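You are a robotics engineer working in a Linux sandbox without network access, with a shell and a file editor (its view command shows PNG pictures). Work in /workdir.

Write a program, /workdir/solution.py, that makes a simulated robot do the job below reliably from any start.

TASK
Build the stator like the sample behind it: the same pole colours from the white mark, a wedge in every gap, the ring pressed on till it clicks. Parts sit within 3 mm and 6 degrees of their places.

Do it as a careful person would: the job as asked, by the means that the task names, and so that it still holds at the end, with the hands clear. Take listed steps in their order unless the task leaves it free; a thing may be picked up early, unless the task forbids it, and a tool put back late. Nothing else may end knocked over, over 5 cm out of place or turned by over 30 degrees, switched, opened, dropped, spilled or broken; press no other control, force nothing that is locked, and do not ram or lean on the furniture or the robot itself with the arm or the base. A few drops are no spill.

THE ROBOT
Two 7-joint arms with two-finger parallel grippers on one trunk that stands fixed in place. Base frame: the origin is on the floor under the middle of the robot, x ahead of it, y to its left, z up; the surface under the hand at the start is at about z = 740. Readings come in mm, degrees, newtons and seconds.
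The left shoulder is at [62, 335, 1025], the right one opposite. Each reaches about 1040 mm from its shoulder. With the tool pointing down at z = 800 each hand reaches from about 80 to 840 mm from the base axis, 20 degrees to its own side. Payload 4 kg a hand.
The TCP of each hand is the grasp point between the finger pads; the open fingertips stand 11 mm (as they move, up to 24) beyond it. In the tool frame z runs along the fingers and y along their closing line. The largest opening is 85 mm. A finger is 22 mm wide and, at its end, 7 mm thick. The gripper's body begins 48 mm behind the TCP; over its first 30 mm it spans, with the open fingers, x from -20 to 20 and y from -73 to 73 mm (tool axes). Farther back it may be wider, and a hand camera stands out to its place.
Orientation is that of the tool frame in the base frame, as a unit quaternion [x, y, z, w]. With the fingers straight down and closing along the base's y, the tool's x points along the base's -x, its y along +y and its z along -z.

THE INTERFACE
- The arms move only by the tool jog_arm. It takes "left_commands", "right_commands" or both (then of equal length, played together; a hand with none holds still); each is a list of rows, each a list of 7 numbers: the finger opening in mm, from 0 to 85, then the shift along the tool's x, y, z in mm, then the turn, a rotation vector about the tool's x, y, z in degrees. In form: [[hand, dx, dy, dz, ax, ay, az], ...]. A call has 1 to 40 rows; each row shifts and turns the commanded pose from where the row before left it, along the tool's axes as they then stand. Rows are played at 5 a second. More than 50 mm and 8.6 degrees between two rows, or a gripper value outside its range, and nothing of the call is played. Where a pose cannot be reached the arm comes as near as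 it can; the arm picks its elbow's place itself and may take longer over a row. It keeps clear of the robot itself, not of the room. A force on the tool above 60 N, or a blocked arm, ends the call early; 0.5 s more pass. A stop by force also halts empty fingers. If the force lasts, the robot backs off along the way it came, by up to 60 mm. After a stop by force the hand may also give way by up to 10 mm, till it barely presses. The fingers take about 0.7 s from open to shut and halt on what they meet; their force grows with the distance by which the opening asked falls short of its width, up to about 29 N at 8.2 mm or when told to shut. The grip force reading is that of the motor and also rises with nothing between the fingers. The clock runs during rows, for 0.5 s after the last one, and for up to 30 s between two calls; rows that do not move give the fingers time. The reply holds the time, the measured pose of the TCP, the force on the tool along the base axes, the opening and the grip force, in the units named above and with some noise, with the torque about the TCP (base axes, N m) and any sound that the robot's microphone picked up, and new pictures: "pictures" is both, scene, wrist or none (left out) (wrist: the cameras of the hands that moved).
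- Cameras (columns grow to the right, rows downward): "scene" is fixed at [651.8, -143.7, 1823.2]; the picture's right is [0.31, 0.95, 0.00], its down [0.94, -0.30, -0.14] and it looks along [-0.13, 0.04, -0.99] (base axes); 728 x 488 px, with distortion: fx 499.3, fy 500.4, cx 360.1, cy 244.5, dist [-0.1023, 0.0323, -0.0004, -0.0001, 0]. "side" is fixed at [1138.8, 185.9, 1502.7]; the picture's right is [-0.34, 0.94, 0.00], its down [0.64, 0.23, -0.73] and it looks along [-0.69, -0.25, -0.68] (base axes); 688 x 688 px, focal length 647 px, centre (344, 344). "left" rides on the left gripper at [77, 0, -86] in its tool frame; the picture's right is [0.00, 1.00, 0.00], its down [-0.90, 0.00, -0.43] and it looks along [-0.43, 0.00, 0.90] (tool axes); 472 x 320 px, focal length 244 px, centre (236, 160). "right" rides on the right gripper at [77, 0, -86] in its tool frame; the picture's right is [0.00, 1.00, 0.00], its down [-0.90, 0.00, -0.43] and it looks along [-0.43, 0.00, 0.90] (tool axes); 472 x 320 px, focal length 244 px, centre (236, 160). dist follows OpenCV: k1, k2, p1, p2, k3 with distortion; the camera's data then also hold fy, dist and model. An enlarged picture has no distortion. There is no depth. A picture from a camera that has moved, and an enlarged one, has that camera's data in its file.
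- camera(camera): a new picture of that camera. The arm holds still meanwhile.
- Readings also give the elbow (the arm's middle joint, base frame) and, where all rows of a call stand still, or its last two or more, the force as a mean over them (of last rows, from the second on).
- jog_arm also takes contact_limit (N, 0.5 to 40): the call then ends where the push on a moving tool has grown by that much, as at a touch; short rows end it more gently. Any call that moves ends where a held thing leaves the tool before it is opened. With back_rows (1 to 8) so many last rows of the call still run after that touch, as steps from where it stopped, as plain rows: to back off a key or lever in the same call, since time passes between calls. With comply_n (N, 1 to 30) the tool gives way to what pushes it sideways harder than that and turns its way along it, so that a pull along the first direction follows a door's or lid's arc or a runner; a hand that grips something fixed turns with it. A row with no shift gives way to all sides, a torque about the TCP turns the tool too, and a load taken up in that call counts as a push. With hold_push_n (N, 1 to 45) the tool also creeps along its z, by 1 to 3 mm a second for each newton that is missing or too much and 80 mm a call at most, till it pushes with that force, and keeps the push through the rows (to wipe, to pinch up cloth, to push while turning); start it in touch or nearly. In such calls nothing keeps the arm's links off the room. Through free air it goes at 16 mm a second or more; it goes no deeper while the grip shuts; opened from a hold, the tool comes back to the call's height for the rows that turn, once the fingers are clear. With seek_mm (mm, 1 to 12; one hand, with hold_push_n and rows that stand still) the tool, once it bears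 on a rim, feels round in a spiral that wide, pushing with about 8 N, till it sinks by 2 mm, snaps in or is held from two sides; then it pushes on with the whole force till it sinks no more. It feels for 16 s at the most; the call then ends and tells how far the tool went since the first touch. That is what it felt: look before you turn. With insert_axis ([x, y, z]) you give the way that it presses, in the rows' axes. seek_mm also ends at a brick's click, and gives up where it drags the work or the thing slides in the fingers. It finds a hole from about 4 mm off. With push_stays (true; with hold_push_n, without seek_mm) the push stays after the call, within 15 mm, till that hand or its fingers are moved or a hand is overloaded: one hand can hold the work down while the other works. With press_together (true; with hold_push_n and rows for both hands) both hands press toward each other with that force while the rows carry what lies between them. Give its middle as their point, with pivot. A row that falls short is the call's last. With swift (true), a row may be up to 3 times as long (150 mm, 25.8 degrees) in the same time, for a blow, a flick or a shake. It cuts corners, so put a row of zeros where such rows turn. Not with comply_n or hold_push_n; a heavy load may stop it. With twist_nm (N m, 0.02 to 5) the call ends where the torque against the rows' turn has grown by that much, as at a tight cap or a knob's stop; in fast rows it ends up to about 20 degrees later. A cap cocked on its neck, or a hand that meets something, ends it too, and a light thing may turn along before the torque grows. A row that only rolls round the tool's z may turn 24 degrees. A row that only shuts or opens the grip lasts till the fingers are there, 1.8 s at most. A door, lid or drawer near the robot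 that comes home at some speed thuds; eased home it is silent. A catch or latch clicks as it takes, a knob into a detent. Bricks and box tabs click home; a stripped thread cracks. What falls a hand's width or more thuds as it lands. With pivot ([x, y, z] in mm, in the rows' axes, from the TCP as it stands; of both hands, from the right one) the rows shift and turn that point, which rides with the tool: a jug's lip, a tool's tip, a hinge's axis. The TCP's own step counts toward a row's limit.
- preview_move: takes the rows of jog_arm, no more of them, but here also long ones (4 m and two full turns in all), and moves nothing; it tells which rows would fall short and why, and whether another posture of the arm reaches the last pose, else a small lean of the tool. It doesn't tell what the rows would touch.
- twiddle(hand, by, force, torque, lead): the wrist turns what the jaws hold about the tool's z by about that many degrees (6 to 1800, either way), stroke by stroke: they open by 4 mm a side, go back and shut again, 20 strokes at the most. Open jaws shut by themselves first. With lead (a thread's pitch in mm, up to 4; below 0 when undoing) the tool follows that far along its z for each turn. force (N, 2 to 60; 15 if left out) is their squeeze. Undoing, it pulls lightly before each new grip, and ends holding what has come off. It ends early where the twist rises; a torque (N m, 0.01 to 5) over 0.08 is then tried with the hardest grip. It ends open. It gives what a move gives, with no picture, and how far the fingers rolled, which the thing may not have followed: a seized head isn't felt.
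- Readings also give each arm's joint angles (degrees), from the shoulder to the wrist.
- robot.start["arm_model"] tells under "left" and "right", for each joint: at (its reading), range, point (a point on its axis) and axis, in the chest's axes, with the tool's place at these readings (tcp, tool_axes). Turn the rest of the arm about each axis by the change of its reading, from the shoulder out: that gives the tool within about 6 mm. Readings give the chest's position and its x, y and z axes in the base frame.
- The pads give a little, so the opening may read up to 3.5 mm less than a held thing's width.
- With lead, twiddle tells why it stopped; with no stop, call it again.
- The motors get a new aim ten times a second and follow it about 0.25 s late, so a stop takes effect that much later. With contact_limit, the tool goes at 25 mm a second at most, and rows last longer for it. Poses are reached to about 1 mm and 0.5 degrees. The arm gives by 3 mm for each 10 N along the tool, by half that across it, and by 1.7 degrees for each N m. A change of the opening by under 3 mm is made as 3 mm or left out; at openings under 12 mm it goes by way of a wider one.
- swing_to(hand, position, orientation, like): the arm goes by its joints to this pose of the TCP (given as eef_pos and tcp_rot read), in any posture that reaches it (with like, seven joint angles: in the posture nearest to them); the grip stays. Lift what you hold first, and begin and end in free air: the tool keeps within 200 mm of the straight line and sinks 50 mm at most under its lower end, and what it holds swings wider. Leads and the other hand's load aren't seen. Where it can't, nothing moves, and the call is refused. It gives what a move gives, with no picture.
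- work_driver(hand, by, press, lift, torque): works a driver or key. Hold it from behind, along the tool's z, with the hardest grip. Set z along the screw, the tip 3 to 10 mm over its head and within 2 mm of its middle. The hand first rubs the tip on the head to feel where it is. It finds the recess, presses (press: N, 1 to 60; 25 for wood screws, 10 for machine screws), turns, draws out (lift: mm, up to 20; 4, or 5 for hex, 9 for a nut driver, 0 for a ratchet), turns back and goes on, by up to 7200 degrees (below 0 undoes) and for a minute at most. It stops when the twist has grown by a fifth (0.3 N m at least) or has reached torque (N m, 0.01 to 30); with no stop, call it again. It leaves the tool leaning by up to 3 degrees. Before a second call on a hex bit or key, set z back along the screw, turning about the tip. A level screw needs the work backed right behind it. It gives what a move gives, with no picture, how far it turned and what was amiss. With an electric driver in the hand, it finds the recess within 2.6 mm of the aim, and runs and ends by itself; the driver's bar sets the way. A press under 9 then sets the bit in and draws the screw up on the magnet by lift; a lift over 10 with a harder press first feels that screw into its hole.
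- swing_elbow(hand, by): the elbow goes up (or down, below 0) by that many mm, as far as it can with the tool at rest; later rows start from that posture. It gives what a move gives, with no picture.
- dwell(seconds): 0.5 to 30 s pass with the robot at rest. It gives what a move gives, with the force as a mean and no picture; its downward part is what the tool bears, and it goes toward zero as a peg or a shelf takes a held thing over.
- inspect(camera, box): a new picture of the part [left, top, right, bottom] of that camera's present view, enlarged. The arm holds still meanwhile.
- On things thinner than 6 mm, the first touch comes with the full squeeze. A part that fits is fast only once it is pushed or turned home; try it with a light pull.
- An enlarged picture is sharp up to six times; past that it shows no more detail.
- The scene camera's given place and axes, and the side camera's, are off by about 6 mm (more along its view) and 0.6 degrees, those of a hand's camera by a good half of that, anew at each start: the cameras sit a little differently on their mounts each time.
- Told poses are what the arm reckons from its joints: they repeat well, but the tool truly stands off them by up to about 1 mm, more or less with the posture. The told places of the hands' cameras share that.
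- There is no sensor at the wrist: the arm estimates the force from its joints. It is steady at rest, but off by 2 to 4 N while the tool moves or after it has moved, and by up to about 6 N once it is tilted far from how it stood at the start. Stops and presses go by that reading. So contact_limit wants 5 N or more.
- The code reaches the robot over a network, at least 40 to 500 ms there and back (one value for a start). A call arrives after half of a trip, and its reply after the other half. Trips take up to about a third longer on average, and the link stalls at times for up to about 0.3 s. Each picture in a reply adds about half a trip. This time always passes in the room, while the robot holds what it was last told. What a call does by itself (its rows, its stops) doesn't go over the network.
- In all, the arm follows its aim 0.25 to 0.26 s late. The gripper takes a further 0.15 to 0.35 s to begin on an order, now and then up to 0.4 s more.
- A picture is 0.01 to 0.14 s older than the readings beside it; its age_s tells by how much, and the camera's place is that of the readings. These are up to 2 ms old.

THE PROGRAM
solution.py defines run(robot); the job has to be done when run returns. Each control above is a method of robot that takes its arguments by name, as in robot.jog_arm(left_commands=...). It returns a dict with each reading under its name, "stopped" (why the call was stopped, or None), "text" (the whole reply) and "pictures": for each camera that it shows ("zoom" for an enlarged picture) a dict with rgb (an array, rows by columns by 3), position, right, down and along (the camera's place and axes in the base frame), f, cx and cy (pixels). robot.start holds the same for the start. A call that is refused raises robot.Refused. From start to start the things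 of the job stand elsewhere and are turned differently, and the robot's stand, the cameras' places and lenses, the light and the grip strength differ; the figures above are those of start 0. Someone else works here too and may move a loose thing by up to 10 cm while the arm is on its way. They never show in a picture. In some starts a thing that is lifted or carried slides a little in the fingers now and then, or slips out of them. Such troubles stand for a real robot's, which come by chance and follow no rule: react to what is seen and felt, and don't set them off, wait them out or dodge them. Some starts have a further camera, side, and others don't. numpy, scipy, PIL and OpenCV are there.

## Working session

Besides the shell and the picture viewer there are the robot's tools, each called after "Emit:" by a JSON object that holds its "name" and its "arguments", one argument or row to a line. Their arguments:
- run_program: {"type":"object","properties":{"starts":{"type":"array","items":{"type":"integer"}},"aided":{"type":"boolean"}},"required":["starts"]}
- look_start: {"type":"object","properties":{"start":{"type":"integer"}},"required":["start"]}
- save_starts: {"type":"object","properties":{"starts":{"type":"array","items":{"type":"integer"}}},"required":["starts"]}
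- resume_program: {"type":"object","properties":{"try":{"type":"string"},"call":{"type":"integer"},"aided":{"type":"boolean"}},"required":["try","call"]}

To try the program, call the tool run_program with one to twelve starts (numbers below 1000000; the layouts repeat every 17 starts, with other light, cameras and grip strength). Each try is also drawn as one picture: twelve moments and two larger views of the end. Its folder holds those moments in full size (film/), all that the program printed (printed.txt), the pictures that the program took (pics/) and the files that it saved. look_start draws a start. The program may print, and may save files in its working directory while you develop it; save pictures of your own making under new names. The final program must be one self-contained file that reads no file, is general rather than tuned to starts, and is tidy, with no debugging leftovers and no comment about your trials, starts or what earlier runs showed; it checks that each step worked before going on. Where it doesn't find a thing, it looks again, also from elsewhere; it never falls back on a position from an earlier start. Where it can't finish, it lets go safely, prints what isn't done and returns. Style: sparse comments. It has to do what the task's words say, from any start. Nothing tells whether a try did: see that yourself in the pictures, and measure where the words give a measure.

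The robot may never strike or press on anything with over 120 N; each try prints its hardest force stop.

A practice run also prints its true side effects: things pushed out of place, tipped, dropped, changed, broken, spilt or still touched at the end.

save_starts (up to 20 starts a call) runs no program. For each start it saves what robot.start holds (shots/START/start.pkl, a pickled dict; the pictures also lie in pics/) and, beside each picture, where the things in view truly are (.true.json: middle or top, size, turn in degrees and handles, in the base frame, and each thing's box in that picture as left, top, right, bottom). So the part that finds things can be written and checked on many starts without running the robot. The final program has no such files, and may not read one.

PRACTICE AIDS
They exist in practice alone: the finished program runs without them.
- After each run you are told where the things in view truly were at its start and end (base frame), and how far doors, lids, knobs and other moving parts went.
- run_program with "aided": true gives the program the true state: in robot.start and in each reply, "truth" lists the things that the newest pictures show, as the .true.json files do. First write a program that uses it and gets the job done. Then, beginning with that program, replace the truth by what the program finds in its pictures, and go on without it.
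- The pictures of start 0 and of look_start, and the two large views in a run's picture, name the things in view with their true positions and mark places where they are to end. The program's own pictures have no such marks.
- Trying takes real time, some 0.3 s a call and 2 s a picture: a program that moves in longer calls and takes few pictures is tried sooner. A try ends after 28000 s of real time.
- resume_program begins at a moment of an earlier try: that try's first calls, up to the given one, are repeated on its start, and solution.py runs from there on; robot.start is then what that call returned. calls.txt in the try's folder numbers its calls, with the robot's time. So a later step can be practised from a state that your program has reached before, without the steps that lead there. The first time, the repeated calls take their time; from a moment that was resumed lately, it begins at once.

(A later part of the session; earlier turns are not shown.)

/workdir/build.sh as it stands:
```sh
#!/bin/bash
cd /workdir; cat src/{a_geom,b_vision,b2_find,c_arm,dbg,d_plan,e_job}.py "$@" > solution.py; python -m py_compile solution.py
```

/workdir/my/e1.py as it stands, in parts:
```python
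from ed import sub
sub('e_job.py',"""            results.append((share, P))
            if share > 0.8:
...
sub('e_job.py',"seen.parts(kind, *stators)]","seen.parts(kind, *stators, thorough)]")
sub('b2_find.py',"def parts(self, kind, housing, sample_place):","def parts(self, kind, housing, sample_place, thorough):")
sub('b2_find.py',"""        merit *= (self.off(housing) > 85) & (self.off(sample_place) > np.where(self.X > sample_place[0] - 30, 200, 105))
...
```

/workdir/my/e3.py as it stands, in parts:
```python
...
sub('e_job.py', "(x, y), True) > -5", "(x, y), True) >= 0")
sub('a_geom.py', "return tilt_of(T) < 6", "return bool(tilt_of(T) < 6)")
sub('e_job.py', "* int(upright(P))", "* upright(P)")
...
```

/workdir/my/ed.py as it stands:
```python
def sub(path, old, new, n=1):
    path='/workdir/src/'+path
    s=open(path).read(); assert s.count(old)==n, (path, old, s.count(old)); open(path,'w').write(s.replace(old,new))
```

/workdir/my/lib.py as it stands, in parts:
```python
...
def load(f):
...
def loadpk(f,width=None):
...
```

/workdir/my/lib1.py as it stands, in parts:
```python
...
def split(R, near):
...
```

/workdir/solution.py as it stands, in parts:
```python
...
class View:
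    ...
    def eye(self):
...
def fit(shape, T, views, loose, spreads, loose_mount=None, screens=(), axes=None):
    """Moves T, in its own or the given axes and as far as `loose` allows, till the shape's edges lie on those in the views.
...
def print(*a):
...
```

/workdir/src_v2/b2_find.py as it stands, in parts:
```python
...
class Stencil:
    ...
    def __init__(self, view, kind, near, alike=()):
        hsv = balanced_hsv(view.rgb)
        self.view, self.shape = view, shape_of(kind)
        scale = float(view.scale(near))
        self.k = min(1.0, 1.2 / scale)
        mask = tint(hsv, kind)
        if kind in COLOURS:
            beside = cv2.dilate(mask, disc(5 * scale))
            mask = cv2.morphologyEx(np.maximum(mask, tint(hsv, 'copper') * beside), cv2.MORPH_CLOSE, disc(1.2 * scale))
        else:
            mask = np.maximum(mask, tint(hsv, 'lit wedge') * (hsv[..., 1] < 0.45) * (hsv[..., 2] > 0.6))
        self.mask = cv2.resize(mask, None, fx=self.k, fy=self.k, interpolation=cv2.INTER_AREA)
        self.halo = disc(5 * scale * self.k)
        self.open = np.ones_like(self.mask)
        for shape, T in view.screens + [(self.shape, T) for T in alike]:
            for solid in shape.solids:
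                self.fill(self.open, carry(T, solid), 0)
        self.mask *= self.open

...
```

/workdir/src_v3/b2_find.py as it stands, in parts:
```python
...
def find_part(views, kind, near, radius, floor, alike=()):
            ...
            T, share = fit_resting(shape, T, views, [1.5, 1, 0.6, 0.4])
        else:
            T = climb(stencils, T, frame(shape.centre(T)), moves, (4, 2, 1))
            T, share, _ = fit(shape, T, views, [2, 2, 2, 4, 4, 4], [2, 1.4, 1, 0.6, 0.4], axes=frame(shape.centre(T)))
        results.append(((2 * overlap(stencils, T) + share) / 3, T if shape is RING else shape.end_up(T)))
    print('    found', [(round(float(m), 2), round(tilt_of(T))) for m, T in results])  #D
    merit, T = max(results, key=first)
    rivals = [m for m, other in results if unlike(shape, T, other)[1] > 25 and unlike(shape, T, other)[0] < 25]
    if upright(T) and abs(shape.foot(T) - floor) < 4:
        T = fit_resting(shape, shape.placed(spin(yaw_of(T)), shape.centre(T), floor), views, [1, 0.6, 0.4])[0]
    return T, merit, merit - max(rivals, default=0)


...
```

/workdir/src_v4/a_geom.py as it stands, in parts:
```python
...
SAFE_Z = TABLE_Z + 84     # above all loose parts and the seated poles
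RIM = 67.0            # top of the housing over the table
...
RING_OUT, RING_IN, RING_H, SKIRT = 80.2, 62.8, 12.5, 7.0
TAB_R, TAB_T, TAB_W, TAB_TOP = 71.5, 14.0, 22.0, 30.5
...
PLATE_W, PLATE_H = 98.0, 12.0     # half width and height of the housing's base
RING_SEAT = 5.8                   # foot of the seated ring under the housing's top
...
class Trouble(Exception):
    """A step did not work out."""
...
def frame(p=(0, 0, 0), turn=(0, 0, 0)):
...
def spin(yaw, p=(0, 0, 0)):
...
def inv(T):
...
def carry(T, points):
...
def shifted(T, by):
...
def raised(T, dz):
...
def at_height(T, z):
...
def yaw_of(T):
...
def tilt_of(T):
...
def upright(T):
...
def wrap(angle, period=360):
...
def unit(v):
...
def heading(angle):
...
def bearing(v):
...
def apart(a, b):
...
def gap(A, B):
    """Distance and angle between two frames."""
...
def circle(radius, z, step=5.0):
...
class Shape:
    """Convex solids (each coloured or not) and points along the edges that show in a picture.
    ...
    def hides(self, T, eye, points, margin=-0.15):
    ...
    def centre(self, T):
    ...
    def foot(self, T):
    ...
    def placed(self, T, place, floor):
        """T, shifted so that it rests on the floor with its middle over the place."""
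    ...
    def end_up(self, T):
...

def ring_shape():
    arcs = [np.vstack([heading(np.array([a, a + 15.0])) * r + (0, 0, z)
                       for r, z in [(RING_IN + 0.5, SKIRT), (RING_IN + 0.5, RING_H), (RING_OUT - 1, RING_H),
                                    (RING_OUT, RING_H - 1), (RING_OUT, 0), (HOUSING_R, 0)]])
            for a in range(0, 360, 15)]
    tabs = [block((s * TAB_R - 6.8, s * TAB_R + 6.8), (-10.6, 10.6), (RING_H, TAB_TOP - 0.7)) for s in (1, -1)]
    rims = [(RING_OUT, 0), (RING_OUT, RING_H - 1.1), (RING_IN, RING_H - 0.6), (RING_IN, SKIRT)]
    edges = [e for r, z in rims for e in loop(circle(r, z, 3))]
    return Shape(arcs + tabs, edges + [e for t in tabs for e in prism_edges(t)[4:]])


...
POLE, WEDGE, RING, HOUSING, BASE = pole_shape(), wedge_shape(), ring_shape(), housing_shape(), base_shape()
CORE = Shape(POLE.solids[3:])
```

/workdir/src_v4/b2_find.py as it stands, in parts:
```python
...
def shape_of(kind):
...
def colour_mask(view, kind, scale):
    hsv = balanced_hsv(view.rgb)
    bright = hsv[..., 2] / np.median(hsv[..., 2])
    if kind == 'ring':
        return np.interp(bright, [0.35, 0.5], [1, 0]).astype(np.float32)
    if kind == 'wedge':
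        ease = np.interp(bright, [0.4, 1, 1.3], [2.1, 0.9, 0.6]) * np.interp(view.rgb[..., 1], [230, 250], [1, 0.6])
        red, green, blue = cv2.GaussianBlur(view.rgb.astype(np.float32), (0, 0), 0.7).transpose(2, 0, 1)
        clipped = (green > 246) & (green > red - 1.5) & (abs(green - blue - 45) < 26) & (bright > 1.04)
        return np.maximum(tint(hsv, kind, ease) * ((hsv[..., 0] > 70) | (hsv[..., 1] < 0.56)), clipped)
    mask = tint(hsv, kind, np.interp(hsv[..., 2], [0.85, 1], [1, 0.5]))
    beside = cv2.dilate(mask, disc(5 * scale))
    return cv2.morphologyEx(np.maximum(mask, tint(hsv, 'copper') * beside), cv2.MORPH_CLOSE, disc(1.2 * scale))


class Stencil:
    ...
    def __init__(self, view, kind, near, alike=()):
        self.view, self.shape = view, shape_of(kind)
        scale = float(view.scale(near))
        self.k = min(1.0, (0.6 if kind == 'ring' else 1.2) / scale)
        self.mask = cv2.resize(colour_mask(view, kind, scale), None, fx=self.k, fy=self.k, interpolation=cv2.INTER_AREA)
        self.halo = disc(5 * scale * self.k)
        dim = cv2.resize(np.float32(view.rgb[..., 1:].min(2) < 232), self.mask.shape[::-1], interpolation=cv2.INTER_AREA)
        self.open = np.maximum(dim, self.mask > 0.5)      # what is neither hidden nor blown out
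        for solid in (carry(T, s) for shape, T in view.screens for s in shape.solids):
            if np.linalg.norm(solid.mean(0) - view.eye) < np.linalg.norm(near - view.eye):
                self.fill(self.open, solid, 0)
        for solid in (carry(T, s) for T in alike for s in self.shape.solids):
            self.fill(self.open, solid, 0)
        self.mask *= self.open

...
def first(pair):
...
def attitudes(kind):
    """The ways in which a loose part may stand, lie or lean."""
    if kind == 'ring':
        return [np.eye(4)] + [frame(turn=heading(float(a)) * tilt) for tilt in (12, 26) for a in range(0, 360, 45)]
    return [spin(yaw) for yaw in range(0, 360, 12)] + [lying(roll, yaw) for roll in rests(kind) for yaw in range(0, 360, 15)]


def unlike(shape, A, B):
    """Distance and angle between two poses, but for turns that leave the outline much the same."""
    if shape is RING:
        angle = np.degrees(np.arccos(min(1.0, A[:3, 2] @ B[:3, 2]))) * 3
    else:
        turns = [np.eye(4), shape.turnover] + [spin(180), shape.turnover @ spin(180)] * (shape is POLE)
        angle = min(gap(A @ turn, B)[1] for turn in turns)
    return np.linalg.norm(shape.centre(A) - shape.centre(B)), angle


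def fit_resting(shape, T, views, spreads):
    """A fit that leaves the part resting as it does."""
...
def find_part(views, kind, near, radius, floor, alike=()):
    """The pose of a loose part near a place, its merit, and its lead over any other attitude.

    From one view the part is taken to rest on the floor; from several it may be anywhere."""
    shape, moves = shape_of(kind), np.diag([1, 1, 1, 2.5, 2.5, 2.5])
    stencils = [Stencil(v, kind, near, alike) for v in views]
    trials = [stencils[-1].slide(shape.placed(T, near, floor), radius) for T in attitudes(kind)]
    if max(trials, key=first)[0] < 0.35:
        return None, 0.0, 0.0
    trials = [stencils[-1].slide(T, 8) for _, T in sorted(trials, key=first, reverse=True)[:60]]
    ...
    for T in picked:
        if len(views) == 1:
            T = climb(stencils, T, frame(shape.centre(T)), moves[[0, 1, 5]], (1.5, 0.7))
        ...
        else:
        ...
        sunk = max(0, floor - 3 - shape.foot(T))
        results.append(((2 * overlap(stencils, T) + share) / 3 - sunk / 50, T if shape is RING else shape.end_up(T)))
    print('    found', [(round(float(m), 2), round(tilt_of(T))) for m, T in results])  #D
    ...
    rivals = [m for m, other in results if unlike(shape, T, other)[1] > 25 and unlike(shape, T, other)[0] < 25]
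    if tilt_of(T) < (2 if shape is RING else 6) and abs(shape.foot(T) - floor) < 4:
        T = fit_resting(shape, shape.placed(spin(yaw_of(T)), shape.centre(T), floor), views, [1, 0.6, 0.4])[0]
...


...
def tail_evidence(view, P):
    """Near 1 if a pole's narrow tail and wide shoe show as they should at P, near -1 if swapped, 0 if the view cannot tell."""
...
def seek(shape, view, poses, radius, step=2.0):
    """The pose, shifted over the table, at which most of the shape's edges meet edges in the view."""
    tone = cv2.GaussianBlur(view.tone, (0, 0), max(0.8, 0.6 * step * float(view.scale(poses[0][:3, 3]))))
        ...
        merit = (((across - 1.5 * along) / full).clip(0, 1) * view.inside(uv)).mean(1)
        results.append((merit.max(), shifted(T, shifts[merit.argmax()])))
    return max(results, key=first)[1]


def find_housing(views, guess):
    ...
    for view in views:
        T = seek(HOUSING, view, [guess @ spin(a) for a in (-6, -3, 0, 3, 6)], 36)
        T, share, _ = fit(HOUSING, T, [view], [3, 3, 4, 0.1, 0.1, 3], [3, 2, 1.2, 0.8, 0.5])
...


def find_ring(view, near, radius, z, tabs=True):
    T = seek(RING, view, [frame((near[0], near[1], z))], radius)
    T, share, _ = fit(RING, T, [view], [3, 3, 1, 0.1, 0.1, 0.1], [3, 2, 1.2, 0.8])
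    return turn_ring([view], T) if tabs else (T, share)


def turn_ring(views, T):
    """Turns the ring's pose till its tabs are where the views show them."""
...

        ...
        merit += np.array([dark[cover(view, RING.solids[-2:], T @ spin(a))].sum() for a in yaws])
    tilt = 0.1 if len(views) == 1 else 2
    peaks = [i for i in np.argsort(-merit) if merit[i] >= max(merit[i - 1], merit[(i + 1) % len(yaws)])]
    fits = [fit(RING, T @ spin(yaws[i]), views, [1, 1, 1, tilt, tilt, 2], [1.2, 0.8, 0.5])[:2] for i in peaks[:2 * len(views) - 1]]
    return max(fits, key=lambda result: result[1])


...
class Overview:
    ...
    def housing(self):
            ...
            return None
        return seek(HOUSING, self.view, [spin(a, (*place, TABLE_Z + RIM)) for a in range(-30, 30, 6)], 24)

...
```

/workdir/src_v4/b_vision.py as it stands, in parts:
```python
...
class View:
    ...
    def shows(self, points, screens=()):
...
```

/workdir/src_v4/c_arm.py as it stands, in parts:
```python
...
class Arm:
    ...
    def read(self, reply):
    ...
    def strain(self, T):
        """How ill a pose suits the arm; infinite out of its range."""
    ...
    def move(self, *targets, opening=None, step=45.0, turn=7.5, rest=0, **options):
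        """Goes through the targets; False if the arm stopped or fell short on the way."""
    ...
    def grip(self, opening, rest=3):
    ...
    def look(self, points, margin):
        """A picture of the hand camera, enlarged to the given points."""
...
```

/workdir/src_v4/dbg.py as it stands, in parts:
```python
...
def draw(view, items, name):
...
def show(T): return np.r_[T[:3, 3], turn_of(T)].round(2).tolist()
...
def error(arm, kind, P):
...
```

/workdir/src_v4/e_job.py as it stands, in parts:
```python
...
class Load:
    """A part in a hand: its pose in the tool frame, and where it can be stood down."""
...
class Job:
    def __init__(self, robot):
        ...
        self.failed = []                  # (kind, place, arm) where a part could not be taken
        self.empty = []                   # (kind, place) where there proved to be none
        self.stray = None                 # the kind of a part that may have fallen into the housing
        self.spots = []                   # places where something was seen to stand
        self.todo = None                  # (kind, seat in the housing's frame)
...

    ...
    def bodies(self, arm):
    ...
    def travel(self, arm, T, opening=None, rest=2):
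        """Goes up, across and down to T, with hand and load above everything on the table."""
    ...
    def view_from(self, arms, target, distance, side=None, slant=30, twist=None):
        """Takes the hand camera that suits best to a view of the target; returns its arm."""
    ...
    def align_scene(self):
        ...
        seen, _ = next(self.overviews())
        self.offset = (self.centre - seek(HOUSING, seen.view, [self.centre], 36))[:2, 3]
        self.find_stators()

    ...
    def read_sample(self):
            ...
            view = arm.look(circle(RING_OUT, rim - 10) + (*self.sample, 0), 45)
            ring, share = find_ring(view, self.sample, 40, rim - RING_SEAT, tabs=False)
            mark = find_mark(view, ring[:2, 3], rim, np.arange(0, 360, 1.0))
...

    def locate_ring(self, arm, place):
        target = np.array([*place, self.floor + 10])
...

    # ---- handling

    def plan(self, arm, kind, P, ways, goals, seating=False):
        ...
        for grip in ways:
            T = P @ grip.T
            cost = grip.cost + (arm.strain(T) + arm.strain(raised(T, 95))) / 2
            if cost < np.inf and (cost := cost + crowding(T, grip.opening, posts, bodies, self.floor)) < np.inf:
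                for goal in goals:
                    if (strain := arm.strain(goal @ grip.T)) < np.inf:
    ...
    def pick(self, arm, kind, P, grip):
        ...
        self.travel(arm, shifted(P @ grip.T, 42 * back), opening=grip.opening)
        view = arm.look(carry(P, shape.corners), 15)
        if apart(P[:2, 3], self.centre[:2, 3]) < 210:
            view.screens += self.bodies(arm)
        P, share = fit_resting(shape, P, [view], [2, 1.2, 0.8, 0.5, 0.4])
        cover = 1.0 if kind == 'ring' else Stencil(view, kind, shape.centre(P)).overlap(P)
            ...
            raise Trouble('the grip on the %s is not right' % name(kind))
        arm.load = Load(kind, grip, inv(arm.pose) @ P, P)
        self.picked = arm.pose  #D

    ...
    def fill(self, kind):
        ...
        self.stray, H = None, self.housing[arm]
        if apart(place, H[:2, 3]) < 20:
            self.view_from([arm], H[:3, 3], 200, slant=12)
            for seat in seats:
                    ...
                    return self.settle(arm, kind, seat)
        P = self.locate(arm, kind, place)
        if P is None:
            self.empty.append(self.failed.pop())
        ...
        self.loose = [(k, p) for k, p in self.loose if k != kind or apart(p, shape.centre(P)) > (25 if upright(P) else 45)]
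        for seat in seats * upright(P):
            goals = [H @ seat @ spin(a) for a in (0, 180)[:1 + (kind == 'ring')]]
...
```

```bash
cd /workdir/my && python - <<'EOF'
from ed import sub
# seek returns all poses, the best first
sub('b2_find.py','''    """The pose, shifted over the table, at which most of the shape's edges meet edges in the view."""''',
 '''    """The poses, each shifted over the table till most of the shape's edges meet edges in the view; the best first."""''')
sub('b2_find.py','''        results.append((merit.max(), shifted(T, shifts[merit.argmax()])))
    return max(results, key=first)[1]
''','''        results.append((merit.max(), shifted(T, shifts[merit.argmax()])))
    return [T for _, T in sorted(results, key=first, reverse=True)]
''')
sub('b2_find.py',"for a in (-6, -3, 0, 3, 6)], 36)","for a in (-6, -3, 0, 3, 6)], 36)[0]")
sub('b2_find.py',"for a in range(-30, 30, 6)], 24)","for a in range(-30, 30, 6)], 24)[0]")
sub('e_job.py',"seek(HOUSING, seen.view, [self.centre], 36))","seek(HOUSING, seen.view, [self.centre], 36)[0])")
sub('b2_find.py','''def find_ring(view, near, radius, z, tabs=True):
    T = seek(RING, view, [frame((near[0], near[1], z))], radius)
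    T, share, _ = fit(RING, T, [view], [3, 3, 1, 0.1, 0.1, 0.1], [3, 2, 1.2, 0.8])
    return turn_ring([view], T) if tabs else (T, share)
''','''def find_level_ring(view, near, radius, z):
    T = seek(HOOP, view, [frame((near[0], near[1], z))], radius)[0]
    return fit(HOOP, T, [view], [3, 3, 1, 0.1, 0.1, 0.1], [3, 2, 1.2, 0.8])[:2]


def find_ring(views, near, radius, floor):
    """The pose of the ring, flat or leaning, on the table or on the housing, and the share of its edges met."""
    leans = [np.eye(4)] + [frame(turn=heading(float(a)) * tilt) for tilt in (8, 16, 24, 32, 40) for a in range(0, 360, 30)]
    poses = [RING.placed(T, near, floor) for T in leans] + [RING.placed(T, near, floor + RIM) for T in leans[:25]]
    trials = seek(HOOP, views[-1], poses, radius, 4 if radius < 50 else 5)[:12]
    fits = [fit(HOOP, T, views, [4, 4, 5, 5, 5, 0.1], [5, 3.5, 2, 1.2, 0.8]) for T in trials]
    print('    rings', [(round(s, 2), round(tilt_of(T))) for T, s, _ in fits])  #D
    T = max(fits, key=lambda result: result[1])[0]
    if tilt_of(T) < 3 and abs(RING.foot(T) - floor) < 8:
        T = find_level_ring(views[-1], T[:3, 3], 6, floor)[0]
    return turn_ring(views, T)
''')
sub('b2_find.py',"    tilt = 0.1 if len(views) == 1 else 2\n","    tilt = 0.1 if tilt_of(T) < 1 else 2\n")
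sub('b2_find.py',"peaks[:2 * len(views) - 1]","peaks[:3]")
sub('a_geom.py','''def ring_shape():''','''def ring_shape(sides=(1, -1)):''')
sub('a_geom.py','''(RING_H, TAB_TOP - 0.7)) for s in (1, -1)]''','''(RING_H, TAB_TOP - 0.7)) for s in sides]''')
sub('a_geom.py','''CORE = Shape(POLE.solids[3:])''','''CORE, HOOP = Shape(POLE.solids[3:]), ring_shape(sides=())''')
sub('e_job.py','''find_ring(view, self.sample, 40, rim - RING_SEAT, tabs=False)''','''find_level_ring(view, self.sample, 40, rim - RING_SEAT)''')
EOF
cd .. && ./build.sh && cat > my/t24.py <<'EOF'
from lib import *
import solution
solution.print=lambda *a:None
def view(f):
    v,items=loadpk(f,85)
    scr=pickle.load(open(f,'rb'))[5]
    st=pickle.load(open(os.path.dirname(f)+'/state12.pkl','rb')); H=st['housing']['right']
    v.screens+=[(HOUSING,H),(BASE,H)]+[(shape_of(k),H@s) for k,s in st['seated']]
    return v,st
def test(run,ns,radius=30):
    views=[]
    for n in ns:
        f=glob.glob(f'../runs/{run}/d{n:03d}_*.pkl')[0]
        v,st=view(f)
        t=[t for t in v.truth['truth'] if 'ring' in t['name']]
        if not t: return
        t=t[0]
        if not views: target=np.r_[t['centre'][:2],768]+(9,7,0) if radius==30 else st['centre'][:3,3]
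        views.append(v); t0=time.time()
        P,m=find_ring(views,target,radius,st['floor'])
        print(run,n,round(m,2),(carry(P,(0,0,15.5))-t['centre']).round(1),round(wrap(yaw_of(P)-t['yaw'],180)),round(tilt_of(P),1),t['tilt'],round(time.time()-t0,1))
        target=RING.centre(P); radius=30
if __name__=='__main__':
  if sys.argv[1]=='a':
    test('025_start61',range(164,167)); test('025_start63',range(145,148)); test('025_start63',range(151,154)); test('027_start73',(86,87,88))
    test('027_start77',(136,135),150); test('027_start77',(138,142),150); test('027_start73',(85,),150)
  else:
    for f in sorted(glob.glob('../runs/02[24]_*/d*_ring.pkl')): test(f.split('/')[2],[int(f.split('/')[3][1:4])])
EOF
cd my; export OMP_NUM_THREADS=1; (python t24.py a > a.txt 2>&1 &  python t24.py b > b.txt 2>&1; wait); cat a.txt b.txt
```

```text
025_start61 164 0.92 [0.5 0.9 0.4] 0 5.4 6 3.6
025_start61 165 0.9 [0.4 0.9 0.5] 0 5.4 6 6.2
025_start61 166 0.87 [0.5 0.5 0. ] 0 5.4 6 9.5
025_start63 145 0.77 [ 0.5 -0.3  0.4] 0 5.2 5 4.3
025_start63 146 0.79 [ 0.1 -0.2  0.3] 0 4.9 5 6.8
025_start63 147 0.77 [ 0.2 -0.5  0. ] 0 5.0 5 9.2
025_start63 151 0.74 [ 1.4  0.1 -0.5] -1 5.5 5 3.9
025_start63 152 0.79 [ 0.1  0.  -0.2] 1 4.8 5 6.2
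025_start63 153 0.76 [ 0.1 -0.8 -0.3] 0 5.4 5 9.7
027_start73 86 0.8 [-0.2  0.1  0.9] -1 5.6 5 3.7
027_start73 87 0.81 [-0.7  0.1  0.1] -1 5.1 5 6.9
027_start73 88 0.8 [-0.8 -0.2  0.2] 0 5.4 5 8.4
027_start77 136 0.91 [-70.  101.8 -28.1] 58 7.3 31 11.7
027_start77 135 0.63 [-81.3  88.3 -19.7] -50 15.5 31 2.2
027_start77 138 0.91 [-70.5 101.6 -28.2] 59 7.9 31 9.6
027_start77 142 0.64 [-76.7  79.8   9.5] -53 39.1 31 2.8
027_start73 85 0.86 [-111.4  143.7   14. ] 48 17.0 5 11.8
022_start0 56 0.62 [2.9 0.6 7.2] -1 2.9 0 3.8
022_start1 63 0.79 [2.  2.  5.6] 1 4.0 0 3.6
022_start11 66 0.82 [ 1.2 -0.3  1.1] 1 0.0 0 4.2
022_start13 56 0.91 [-0.6  0.2  1.6] 0 0.0 0 4.4
022_start16 77 0.84 [ 0.2 -0.6  1.3] 0 0.0 0 4.2
022_start17 56 0.8 [-0.2  0.3  0.8] 0 0.0 0 4.3
022_start2 70 0.76 [0.9 0.2 1.4] 0 0.0 0 4.2
022_start4 67 0.85 [-0.2  0.   0.5] 1 0.0 0 4.2
022_start6 57 0.72 [ 1.4 -0.9  0.2] 0 0.0 0 4.0
022_start6 61 0.74 [ 1.1 -0.4  0.8] 1 0.0 0 4.1
022_start7 70 0.88 [-0.9  0.2  1.3] 0 0.0 0 4.3
024_start37 78 0.8 [0.1 0.  6.8] -1 2.6 0 3.8
024_start39 60 0.89 [0.3 0.5 0.7] -1 0.0 0 4.0
024_start42 70 0.92 [-0.2  0.5 -0.3] 1 0.0 0 4.1
024_start43 67 0.9 [0.4 0.5 0.2] 0 0.0 0 4.1
024_start44 58 0.92 [ 0.2  0.7 -0.9] 1 0.0 0 4.0
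024_start46 72 0.75 [ 2.  -1.3  8.1] -1 4.1 0 3.2
024_start48 70 0.78 [-0.5 -0.   1.1] 1 0.0 0 3.7
024_start49 73 0.82 [-0.5  0.2 -0.4] 0 0.0 0 3.5
024_start49 75 0.88 [-0.   0.  -0.2] 1 0.0 0 3.5
024_start53 58 0.82 [ 1.  -0.7  0.5] 0 0.0 0 3.8
024_start56 61 0.88 [-0.1  1.2  0.5] 1 0.0 0 3.8
```

```bash
cd /workdir/my && python - <<'EOF'
s=open('../src/b2_find.py').read()
a=s.index('def find_ring('); b=s.index('def turn_ring')
s=s[:a]+'''def find_ring(views, near, radius, floor):
    """The pose of the ring, flat or leaning, on the table or on the housing, and its merit."""
    def rated(T, share):
        return share * min(1, 0.15 + np.mean([view.shows(carry(T, HOOP.points)).mean() for view in views])), T

    leans = [np.eye(4)] + [frame(turn=heading(float(a)) * tilt) for tilt in (8, 16, 24, 32, 40) for a in range(0, 360, 30)]
    poses = [RING.placed(T, near, floor) for T in leans] + [RING.placed(T, near, floor + RIM) for T in leans[:25]]
    trials = seek(HOOP, views[-1], poses, radius, 4 if radius < 50 else 5)[:16]
    results = [rated(*fit(HOOP, T, views, [4, 4, 5, 5, 5, 0.1], [5, 3.5, 2, 1.2, 0.8])[:2]) for T in trials]
    merit, T = max(results, key=first)
    flat = rated(*turn_ring(views, find_level_ring(views[-1], T[:3, 3], 12, floor)[0]))
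    leaning = rated(*turn_ring(views, T))
    print('    rings', [(round(float(m), 2), round(tilt_of(T))) for m, T in results + [leaning, flat]])  #D
    return (flat if flat[0] > leaning[0] - 0.08 else leaning)[::-1]


'''+s[b:]
open('../src/b2_find.py','w').write(s)
EOF
cd .. && ./build.sh && cd my && sed -i 's/^solution.print=lambda \*a:None/solution.print=print if len(sys.argv)>2 else lambda *a:None/' t24.py; export OMP_NUM_THREADS=1; (python t24.py a v > a.txt 2>&1 &  python t24.py b > b.txt 2>&1; wait); cat a.txt b.txt
```

```text
    rings [(0.91, 5), (0.93, 6), (0.92, 6), (0.77, 6), (0.76, 6), (0.53, 6), (0.5, 7), (0.81, 4), (0.64, 2), (0.52, 8), (0.51, 14), (0.53, 13), (0.48, 17), (0.74, 4), (0.49, 17), (0.46, 22), (0.92, 5), (0.64, 0)]
025_start61 164 0.92 [0.5 0.9 0.4] 0 5.4 6 5.4
    rings [(0.92, 6), (0.91, 5), (0.87, 5), (0.92, 6), (0.42, 8), (0.92, 6), (0.44, 10), (0.54, 6), (0.51, 7), (0.91, 5), (0.54, 14), (0.7, 5), (0.41, 8), (0.42, 16), (0.58, 11), (0.42, 8), (0.9, 5), (0.46, 0)]
025_start61 165 0.9 [0.4 0.9 0.5] 0 5.4 6 8.6
    rings [(0.82, 6), (0.9, 6), (0.9, 6), (0.74, 4), (0.91, 5), (0.72, 4), (0.75, 6), (0.67, 3), (0.45, 14), (0.76, 4), (0.64, 2), (0.56, 15), (0.6, 2), (0.57, 1), (0.65, 3), (0.43, 14), (0.87, 5), (0.49, 0)]
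025_start61 166 0.87 [0.5 0.5 0. ] 0 5.4 6 14.5
    rings [(0.83, 6), (0.81, 6), (0.8, 6), (0.55, 13), (0.57, 11), (0.56, 17), (0.5, 12), (0.84, 5), (0.75, 7), (0.64, 4), (0.71, 3), (0.56, 20), (0.67, 4), (0.67, 4), (0.5, 14), (0.48, 21), (0.77, 5), (0.53, 0)]
025_start63 145 0.77 [ 0.5 -0.3  0.4] 0 5.2 5 5.1
    rings [(0.84, 5), (0.65, 4), (0.84, 5), (0.84, 5), (0.84, 5), (0.63, 1), (0.67, 1), (0.63, 0), (0.84, 5), (0.4, 14), (0.69, 3), (0.49, 5), (0.4, 15), (0.77, 5), (0.35, 16), (0.69, 4), (0.79, 5), (0.39, 0)]
025_start63 146 0.79 [ 0.1 -0.2  0.3] 0 4.9 5 9.4
    rings [(0.82, 6), (0.81, 6), (0.8, 6), (0.69, 4), (0.83, 5), (0.7, 6), (0.69, 3), (0.68, 3), (0.48, 17), (0.79, 5), (0.62, 0), (0.5, 13), (0.49, 16), (0.6, 1), (0.68, 4), (0.62, 2), (0.77, 5), (0.46, 0)]
025_start63 147 0.77 [ 0.2 -0.5  0. ] 0 5.0 5 12.8
    rings [(0.81, 5), (0.8, 5), (0.81, 6), (0.55, 14), (0.57, 17), (0.56, 11), (0.77, 7), (0.5, 12), (0.82, 5), (0.61, 4), (0.66, 4), (0.7, 3), (0.48, 14), (0.54, 18), (0.68, 3), (0.49, 21), (0.74, 5), (0.54, 0)]
025_start63 151 0.74 [ 1.4  0.1 -0.5] -1 5.5 5 4.9
    rings [(0.84, 5), (0.83, 5), (0.65, 4), (0.84, 5), (0.83, 5), (0.61, 1), (0.59, 2), (0.64, 2), (0.83, 5), (0.36, 16), (0.7, 4), (0.66, 2), (0.4, 13), (0.43, 10), (0.36, 16), (0.34, 9), (0.79, 5), (0.42, 0)]
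025_start63 152 0.79 [ 0.1  0.  -0.2] 1 4.8 5 10.1
    rings [(0.81, 6), (0.81, 6), (0.69, 4), (0.71, 6), (0.78, 6), (0.83, 5), (0.69, 3), (0.66, 2), (0.73, 4), (0.49, 17), (0.61, 1), (0.5, 14), (0.58, 1), (0.45, 15), (0.63, 2), (0.68, 4), (0.76, 5), (0.48, 0)]
025_start63 153 0.76 [ 0.1 -0.8 -0.3] 0 5.4 5 12.2
    rings [(0.83, 5), (0.84, 6), (0.83, 5), (0.52, 16), (0.56, 16), (0.85, 5), (0.85, 5), (0.52, 14), (0.74, 2), (0.58, 15), (0.57, 12), (0.73, 3), (0.66, 11), (0.44, 23), (0.72, 1), (0.83, 5), (0.8, 6), (0.53, 0)]
027_start73 86 0.8 [-0.2  0.1  0.9] -1 5.6 5 5.6
    rings [(0.85, 5), (0.87, 5), (0.84, 5), (0.86, 5), (0.54, 5), (0.53, 5), (0.86, 5), (0.55, 5), (0.77, 5), (0.69, 4), (0.41, 5), (0.63, 2), (0.42, 17), (0.4, 7), (0.39, 14), (0.39, 15), (0.81, 5), (0.44, 0)]
027_start73 87 0.81 [-0.7  0.1  0.1] -1 5.1 5 8.7
    rings [(0.84, 5), (0.82, 6), (0.83, 6), (0.84, 5), (0.75, 5), (0.7, 4), (0.84, 5), (0.65, 3), (0.65, 2), (0.63, 0), (0.47, 13), (0.66, 3), (0.46, 13), (0.54, 11), (0.59, 1), (0.43, 9), (0.8, 5), (0.48, 0)]
027_start73 88 0.8 [-0.8 -0.2  0.2] 0 5.4 5 14.1
    rings [(0.95, 31), (0.61, 40), (0.32, 23), (0.34, 31), (0.0, 8), (0.22, 7), (0.0, 8), (0.32, 32), (0.13, 8), (0.0, 8), (0.3, 14), (0.26, 16), (0.2, 9), (0.19, 16), (0.37, 23), (0.17, 16), (0.95, 31), (0.39, 0)]
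027_start77 136 0.95 [ 0.7 -0.2  0.7] 0 31.5 31 11.0
    rings [(0.96, 31), (0.65, 39), (0.68, 24), (0.42, 15), (0.52, 31), (0.46, 32), (0.43, 40), (0.45, 23), (0.4, 17), (0.61, 24), (0.47, 16), (0.4, 10), (0.45, 17), (0.36, 3), (0.39, 10), (0.38, 10), (0.95, 31), (0.39, 0)]
027_start77 135 0.95 [ 0.6 -0.3  0.8] 0 31.4 31 5.9
    rings [(0.9, 31), (0.65, 39), (0.33, 24), (0.36, 32), (0.0, 8), (0.18, 16), (0.23, 8), (0.0, 8), (0.0, 8), (0.35, 32), (0.2, 7), (0.18, 24), (0.15, 8), (0.29, 14), (0.27, 16), (0.36, 22), (0.93, 31), (0.37, 0)]
027_start77 138 0.93 [ 0.7 -0.5  0.7] 0 31.4 31 10.7
    rings [(0.84, 31), (0.46, 30), (0.53, 39), (0.5, 23), (0.37, 23), (0.4, 23), (0.34, 17), (0.47, 33), (0.38, 9), (0.48, 38), (0.4, 15), (0.51, 38), (0.36, 7), (0.34, 8), (0.34, 17), (0.38, 15), (0.84, 31), (0.35, 0)]
027_start77 142 0.84 [ 0.7 -0.5  0.5] 0 31.4 31 6.5
    rings [(0.47, 6), (0.51, 3), (0.44, 9), (0.48, 6), (0.46, 2), (0.47, 32), (0.27, 21), (0.0, 8), (0.24, 15), (0.2, 18), (0.5, 3), (0.27, 21), (0.47, 7), (0.0, 8), (0.48, 26), (0.41, 40), (0.46, 3), (0.34, 0)]
027_start73 85 0.46 [-9.3 42.5 67.6] -51 2.8 5 13.3
022_start0 56 0.77 [0.3 0.  0.5] 2 0.0 0 5.4
022_start1 63 0.92 [-0.   0.8 -0.2] 0 0.0 0 5.4
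022_start11 66 0.82 [ 1.2 -0.3  1.1] 1 0.0 0 4.6
022_start13 56 0.91 [-0.6  0.2  1.6] 0 0.0 0 5.6
022_start16 77 0.84 [ 0.2 -0.6  1.3] 0 0.0 0 5.6
022_start17 56 0.8 [-0.2  0.3  0.8] 0 0.0 0 4.9
022_start2 70 0.76 [0.9 0.2 1.4] 0 0.0 0 5.2
022_start4 67 0.85 [-0.2  0.   0.5] 1 0.0 0 5.1
022_start6 57 0.72 [ 1.4 -0.9  0.2] 0 0.0 0 5.2
022_start6 61 0.74 [ 1.1 -0.4  0.8] 1 0.0 0 4.8
022_start7 70 0.88 [-0.9  0.2  1.3] 0 0.0 0 4.7
024_start37 78 0.79 [ 1.1 -0.1  1.2] -1 0.0 0 4.5
024_start39 60 0.89 [0.3 0.5 0.7] -1 0.0 0 5.2
024_start42 70 0.92 [-0.2  0.5 -0.3] 1 0.0 0 5.6
024_start43 67 0.9 [0.4 0.5 0.2] 0 0.0 0 5.2
024_start44 58 0.92 [ 0.2  0.7 -0.9] 1 0.0 0 4.7
024_start46 72 0.92 [ 0.7 -0.1  0.6] 0 0.0 0 4.1
024_start48 70 0.78 [-0.5 -0.   1.1] 1 0.0 0 4.8
024_start49 73 0.82 [-0.5  0.2 -0.4] 0 0.0 0 4.9
024_start49 75 0.88 [-0.   0.  -0.2] 1 0.0 0 5.1
024_start53 58 0.82 [ 1.  -0.7  0.5] 0 0.0 0 4.1
024_start56 61 0.88 [-0.1  1.2  0.5] 1 0.0 0 4.4
```

```bash
cd /workdir/my && python - <<'EOF'
from ed import sub
sub('b2_find.py','''def find_ring(views, near, radius, floor):
    """The pose of the ring, flat or leaning, on the table or on the housing, and its merit."""''','''def find_ring(views, places, radius, floor):
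    """The pose of the ring near one of the places, flat or leaning, on the table or on the housing, and its merit."""''')
sub('b2_find.py','''    poses = [RING.placed(T, near, floor) for T in leans] + [RING.placed(T, near, floor + RIM) for T in leans[:25]]
    trials = seek(HOOP, views[-1], poses, radius, 4 if radius < 50 else 5)[:16]
''','''    trials = []
    for near in places:
        poses = [RING.placed(T, near, floor) for T in leans] + [RING.placed(T, near, floor + RIM) for T in leans[:25]]
        trials += seek(HOOP, views[-1], poses, radius, 4 if radius < 50 else 5)[:max(5, 14 // len(places))]
''')
sub('b2_find.py','''    if kind == 'ring':
        return np.interp(bright, [0.35, 0.5], [1, 0]).astype(np.float32)
''','')
sub('b2_find.py',"min(1.0, (0.6 if kind == 'ring' else 1.2) / scale)","min(1.0, 1.2 / scale)")
sub('b2_find.py','''    """The ways in which a loose part may stand, lie or lean."""
    if kind == 'ring':
        return [np.eye(4)] + [frame(turn=heading(float(a)) * tilt) for tilt in (12, 26) for a in range(0, 360, 45)]
''','''    """The ways in which a loose pole or wedge may stand or lie."""
''')
sub('b2_find.py','''    if shape is RING:
        angle = np.degrees(np.arccos(min(1.0, A[:3, 2] @ B[:3, 2]))) * 3
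    else:
        turns = [np.eye(4), shape.turnover] + [spin(180), shape.turnover @ spin(180)] * (shape is POLE)
        angle = min(gap(A @ turn, B)[1] for turn in turns)
    return np.linalg.norm(shape.centre(A) - shape.centre(B)), angle
''','''    turns = [np.eye(4), shape.turnover] + [spin(180), shape.turnover @ spin(180)] * (shape is POLE)
    return np.linalg.norm(shape.centre(A) - shape.centre(B)), min(gap(A @ turn, B)[1] for turn in turns)
''')
sub('b2_find.py',"T if shape is RING else shape.end_up(T)","shape.end_up(T)")
sub('b2_find.py',"if tilt_of(T) < (2 if shape is RING else 6) and abs","if upright(T) and abs")
sub('b2_find.py','"""The pose of a loose part near a place, its merit','"""The pose of a loose pole or wedge near a place, its merit')
s=open('../src/e_job.py').read()
a=s.index('    def locate_ring('); b=s.index('    # ---- handling')
s=s[:a]+'''    def look_at(self, arm, points, margin):
        """A picture of the points that knows what the stator hides."""
        view = arm.look(points, margin)
        if apart(points.mean(0), self.centre[:2, 3]) < 230:
            view.screens += self.bodies(arm)
        return view

    def locate_ring(self, arm, place, inside):
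        """The ring's pose near the place; one look does if it lies flat."""
        target, views, side = np.array([*place, self.floor + (50 if inside else 10)]), [], None
        for n in range(4):
            wide = inside and n == 0
            self.view_from([arm], target, 330 if wide else 250, side, 15 if wide else 28)
            views.append(self.look_at(arm, circle(RING_OUT + 110 * wide, 0) + target, 35))
            places = [target] + list(target + circle(115, 0, 60)) * wide
            P, merit = find_ring(views, places, 65 if wide else 30, self.floor)
            print('  locate ring', show(P), round(merit, 2), error(arm, 'ring', P)); draw(views[-1], [(RING, P)], 'ring')  #D
            if merit < 0.5:
                return None
            if merit > 0.64 and (n > 0 or tilt_of(P) < 1 and not inside):
                return P
            target, side = RING.centre(P), bearing(views[-1].eye - target) + 100
        return P if merit > 0.56 else None

    def locate(self, arm, kind, place, inside):
        """The pose of the pole or wedge near the place, from as many looks as it takes to be sure."""
        shape, target = shape_of(kind), np.array([*place, self.floor + (55 if inside else 28)])
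        alike = [self.housing[arm] @ seat for k, seat in self.seated if k == kind]
        radius, views, side = 65 if inside else 26, [], None
        for n in range(4):
            self.view_from([arm], target, 140 + 1.5 * max(shape.radius, radius), side, 18 if inside else 38)
            views.append(self.look_at(arm, target + circle(radius + shape.radius - 30, 0, 45), 36))
            P, merit, lead = find_part(views, kind, target, radius, self.floor + PLATE_H * inside, alike)
            print('  locate', kind, P is not None and show(P), round(merit, 2), round(lead, 2), P is not None and error(arm, kind, P)); draw(views[-1], [(shape, P)] * (P is not None), 'find')  #D
            if merit < 0.4:
                return None
            sure, side = merit > 0.7 and lead > 0.04 and (n > 0 or upright(P) and not inside), bearing(views[-1].eye - target) + 100
            if shape is POLE:
                evidence = sum(tail_evidence(view, P) for view in views)
                print('    tail', round(evidence, 2))  #D
                if evidence < 0:
                    P = fit_resting(shape, P @ spin(180), views, [1, 0.6, 0.4])[0]
                if upright(P) and abs(evidence) < 0.45:
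                    sure, side = False, side + wrap(yaw_of(P) - side, 180)
            if sure:
                return P
            target, radius = shape.centre(P), 26
        return P if merit > 0.62 else None

'''+s[b:]
open('../src/e_job.py','w').write(s)
sub('e_job.py','''        view = arm.look(carry(P, shape.corners), 15)
        if apart(P[:2, 3], self.centre[:2, 3]) < 210:
            view.screens += self.bodies(arm)
''','''        view = self.look_at(arm, carry(P, shape.corners), 15)
''')
sub('e_job.py','''        if apart(place, H[:2, 3]) < 20:
            self.view_from''','''        inside = bool(apart(place, H[:2, 3]) < 20)
        if inside:
            self.view_from''')
sub('e_job.py',"        P = self.locate(arm, kind, place)\n","        P = self.locate_ring(arm, place, inside) if kind == 'ring' else self.locate(arm, kind, place, inside)\n")
sub('e_job.py',"for seat in seats * upright(P):","for seat in seats * (upright(P) or kind == 'ring'):")
EOF
sed -i 's/P,m=find_ring(views,target,radius,st\[.floor.\])/P,m=find_ring(views,[target]+list(target+circle(115,0,60))*(radius>30),min(radius,65),st["floor"])/' t24.py
cd .. && ./build.sh && cd my && export OMP_NUM_THREADS=1 && python - <<'EOF'
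import sys; sys.argv=['x','c','v']
from t24 import *
test('027_start77',(136,),150); test('027_start77',(138,),150); test('027_start77',(140,),150); test('027_start73',(85,),150);  test('025_start63',(144,),150); test('025_start59',(127,),150); test('025_start61',(163,),150)
EOF
```

```text
    rings [(0.32, 23), (0.34, 31), (0.0, 8), (0.22, 7), (0.0, 8), (0.37, 34), (0.43, 17), (0.46, 18), (0.45, 16), (0.4, 33), (0.45, 17), (0.43, 39), (0.45, 8), (0.48, 8), (0.47, 16), (0.23, 39), (0.33, 15), (0.3, 38), (0.44, 39), (0.16, 7), (0.13, 40), (0.14, 39), (0.15, 33), (0.1, 33), (0.14, 41), (0.34, 40), (0.4, 33), (0.45, 40), (0.25, 8), (0.24, 11), (0.94, 31), (0.66, 40), (0.62, 24), (0.62, 30), (0.51, 25), (0.95, 31), (0.4, 0)]
027_start77 136 0.95 [ 0.7 -0.2  0.8] 0 31.5 31 17.4
    rings [(0.33, 24), (0.36, 32), (0.0, 8), (0.18, 16), (0.23, 8), (0.35, 33), (0.44, 17), (0.41, 17), (0.45, 16), (0.39, 34), (0.47, 18), (0.45, 40), (0.23, 10), (0.24, 8), (0.44, 19), (0.25, 39), (0.45, 40), (0.32, 39), (0.32, 15), (0.19, 40), (0.14, 39), (0.14, 32), (0.11, 40), (0.14, 40), (0.08, 32), (0.38, 34), (0.4, 40), (0.42, 41), (0.22, 9), (0.13, 1), (0.94, 31), (0.67, 41), (0.62, 23), (0.42, 16), (0.59, 32), (0.93, 31), (0.37, 0)]
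027_start77 138 0.93 [ 0.7 -0.3  1. ] 0 31.5 31 21.5
    rings [(0.34, 23), (0.39, 31), (0.33, 34), (0.0, 8), (0.18, 16), (0.44, 17), (0.43, 18), (0.42, 14), (0.36, 34), (0.38, 33), (0.47, 18), (0.45, 16), (0.42, 40), (0.48, 8), (0.48, 8), (0.23, 40), (0.42, 40), (0.31, 38), (0.15, 15), (0.31, 15), (0.11, 31), (0.13, 39), (0.09, 39), (0.15, 10), (0.07, 32), (0.36, 40), (0.42, 40), (0.45, 34), (0.16, 3), (0.24, 16), (0.95, 32), (0.66, 40), (0.6, 23), (0.43, 16), (0.6, 32), (0.95, 31), (0.43, 0)]
027_start77 140 0.95 [ 0.8 -0.2  0.9] 0 31.5 31 22.8
    rings [(0.27, 21), (0.0, 8), (0.24, 15), (0.2, 18), (0.27, 21), (0.38, 16), (0.35, 15), (0.35, 16), (0.34, 15), (0.39, 19), (0.42, 40), (0.35, 32), (0.4, 41), (0.35, 40), (0.38, 31), (0.25, 41), (0.15, 33), (0.14, 17), (0.1, 15), (0.17, 14), (0.29, 40), (0.28, 39), (0.25, 30), (0.27, 30), (0.3, 22), (0.11, 24), (0.23, 16), (0.09, 41), (0.13, 24), (0.11, 39), (0.92, 5), (0.91, 5), (0.92, 5), (0.9, 5), (0.61, 13), (0.87, 5), (0.74, 0)]
027_start73 85 0.87 [-1.6 -0.4 -0.7] -1 4.9 5 22.8
    rings [(0.19, 17), (0.0, 16), (0.0, 16), (0.0, 0), (0.22, 17), (0.24, 9), (0.24, 9), (0.28, 22), (0.27, 24), (0.21, 8), (0.3, 26), (0.37, 32), (0.32, 33), (0.37, 30), (0.31, 24), (0.1, 40), (0.22, 40), (0.13, 6), (0.13, 7), (0.12, 15), (0.33, 40), (0.19, 31), (0.23, 23), (0.3, 29), (0.21, 29), (0.07, 40), (0.16, 9), (0.14, 41), (0.13, 7), (0.14, 8), (0.43, 34), (0.51, 22), (0.44, 3), (0.43, 21), (0.51, 6), (0.48, 6), (0.35, 0)]
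025_start63 144 0.48 [-5.1 34.4 67.1] -15 6.4 5 21.6
    rings [(0.0, 8), (0.0, 16), (0.22, 21), (0.0, 8), (0.0, 8), (0.31, 40), (0.28, 33), (0.41, 16), (0.27, 40), (0.37, 16), (0.37, 33), (0.5, 39), (0.39, 40), (0.33, 26), (0.31, 25), (0.22, 19), (0.1, 2), (0.17, 9), (0.32, 26), (0.17, 9), (0.39, 40), (0.3, 29), (0.28, 31), (0.33, 37), (0.26, 22), (0.37, 40), (0.24, 31), (0.17, 15), (0.17, 16), (0.27, 32), (0.26, 8), (0.25, 15), (0.25, 16), (0.28, 18), (0.27, 7), (0.48, 40), (0.06, 0)]
025_start59 127 0.48 [-79.  259.2  46.8] -2 39.5 0 22.6
    rings [(0.57, 11), (0.17, 16), (0.0, 8), (0.0, 8), (0.18, 17), (0.34, 16), (0.36, 16), (0.18, 24), (0.41, 42), (0.48, 39), (0.43, 40), (0.14, 0), (0.45, 17), (0.25, 9), (0.45, 18), (0.24, 41), (0.26, 16), (0.23, 30), (0.17, 40), (0.18, 40), (0.09, 33), (0.13, 14), (0.13, 41), (0.16, 8), (0.09, 40), (0.13, 1), (0.24, 30), (0.21, 38), (0.25, 40), (0.21, 17), (0.84, 5), (0.84, 5), (0.83, 5), (0.69, 1), (0.75, 6), (0.84, 5), (0.66, 0)]
025_start61 163 0.84 [ 0.5  1.  -0.7] 0 5.1 6 17.3
```

```bash
cd /workdir/my && python - <<'EOF'
from ed import sub
sub('e_job.py',"""        self.empty = []                   # (kind, place) where there proved to be none
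""","""        self.empty = []                   # (kind, place) where there proved to be none
        self.missed = []                  # tool poses at which a grip failed
""")
sub('e_job.py',"""            cost = grip.cost + (arm.strain(T) + arm.strain(raised(T, 95))) / 2
""","""            cost = grip.cost + (arm.strain(T) + arm.strain(raised(T, 95))) / 2
            cost += 15 * sum(far < 12 and angle < 20 for far, angle in (gap(T, other) for other in self.missed))
""")
sub('e_job.py',"""        T = P @ grip.T
        went = arm.move(""","""        T = P @ grip.T
        self.missed.append(T)
        went = arm.move(""")
sub('e_job.py',"""        arm.load = Load(kind, grip, inv(arm.pose) @ P, P)
""","""        self.missed.pop()
        arm.load = Load(kind, grip, inv(arm.pose) @ P, P)
""")
EOF
cat > ../src/x_ring.py <<'EOF'


_measure = Job.measure
_pick = Job.pick
RNG = []
def dropping_pick(self, arm, kind, P, grip):
    _pick(self, arm, kind, P, grip)
    if not RNG: RNG.extend([np.random.default_rng(int(abs(self.robot.start['left_eef_pos'][0] * 1000 + self.robot.start['right_eef_pos'][1] * 10))), [0]])
    rng, n = RNG
    if kind == 'ring' and n[0] < 3:
        n[0] += 1
        if n[0] == 1: RNG.append(None); RNG.pop(); dropping_pick.out = unit((P - self.centre)[:3, 3] * (1, 1, 0))
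        place = self.centre[:3, 3] + dropping_pick.out * rng.uniform(3, 140)
        level = frame(place) @ spin(yaw_of(P))
        self.travel(arm, at_height(level, SAFE_Z + 10) @ inv(arm.load.hold))
        arm.grip(min(grip.width + 25, 85))
        print('DROP', kind, (place - self.centre[:3, 3]).round(), arm.heard)
        self.stray, arm.load = kind, None
        raise Trouble('xxx D')
Job.pick = dropping_pick
EOF
cd .. && ./build.sh src/x_ring.py
```

```text
(no output)
```

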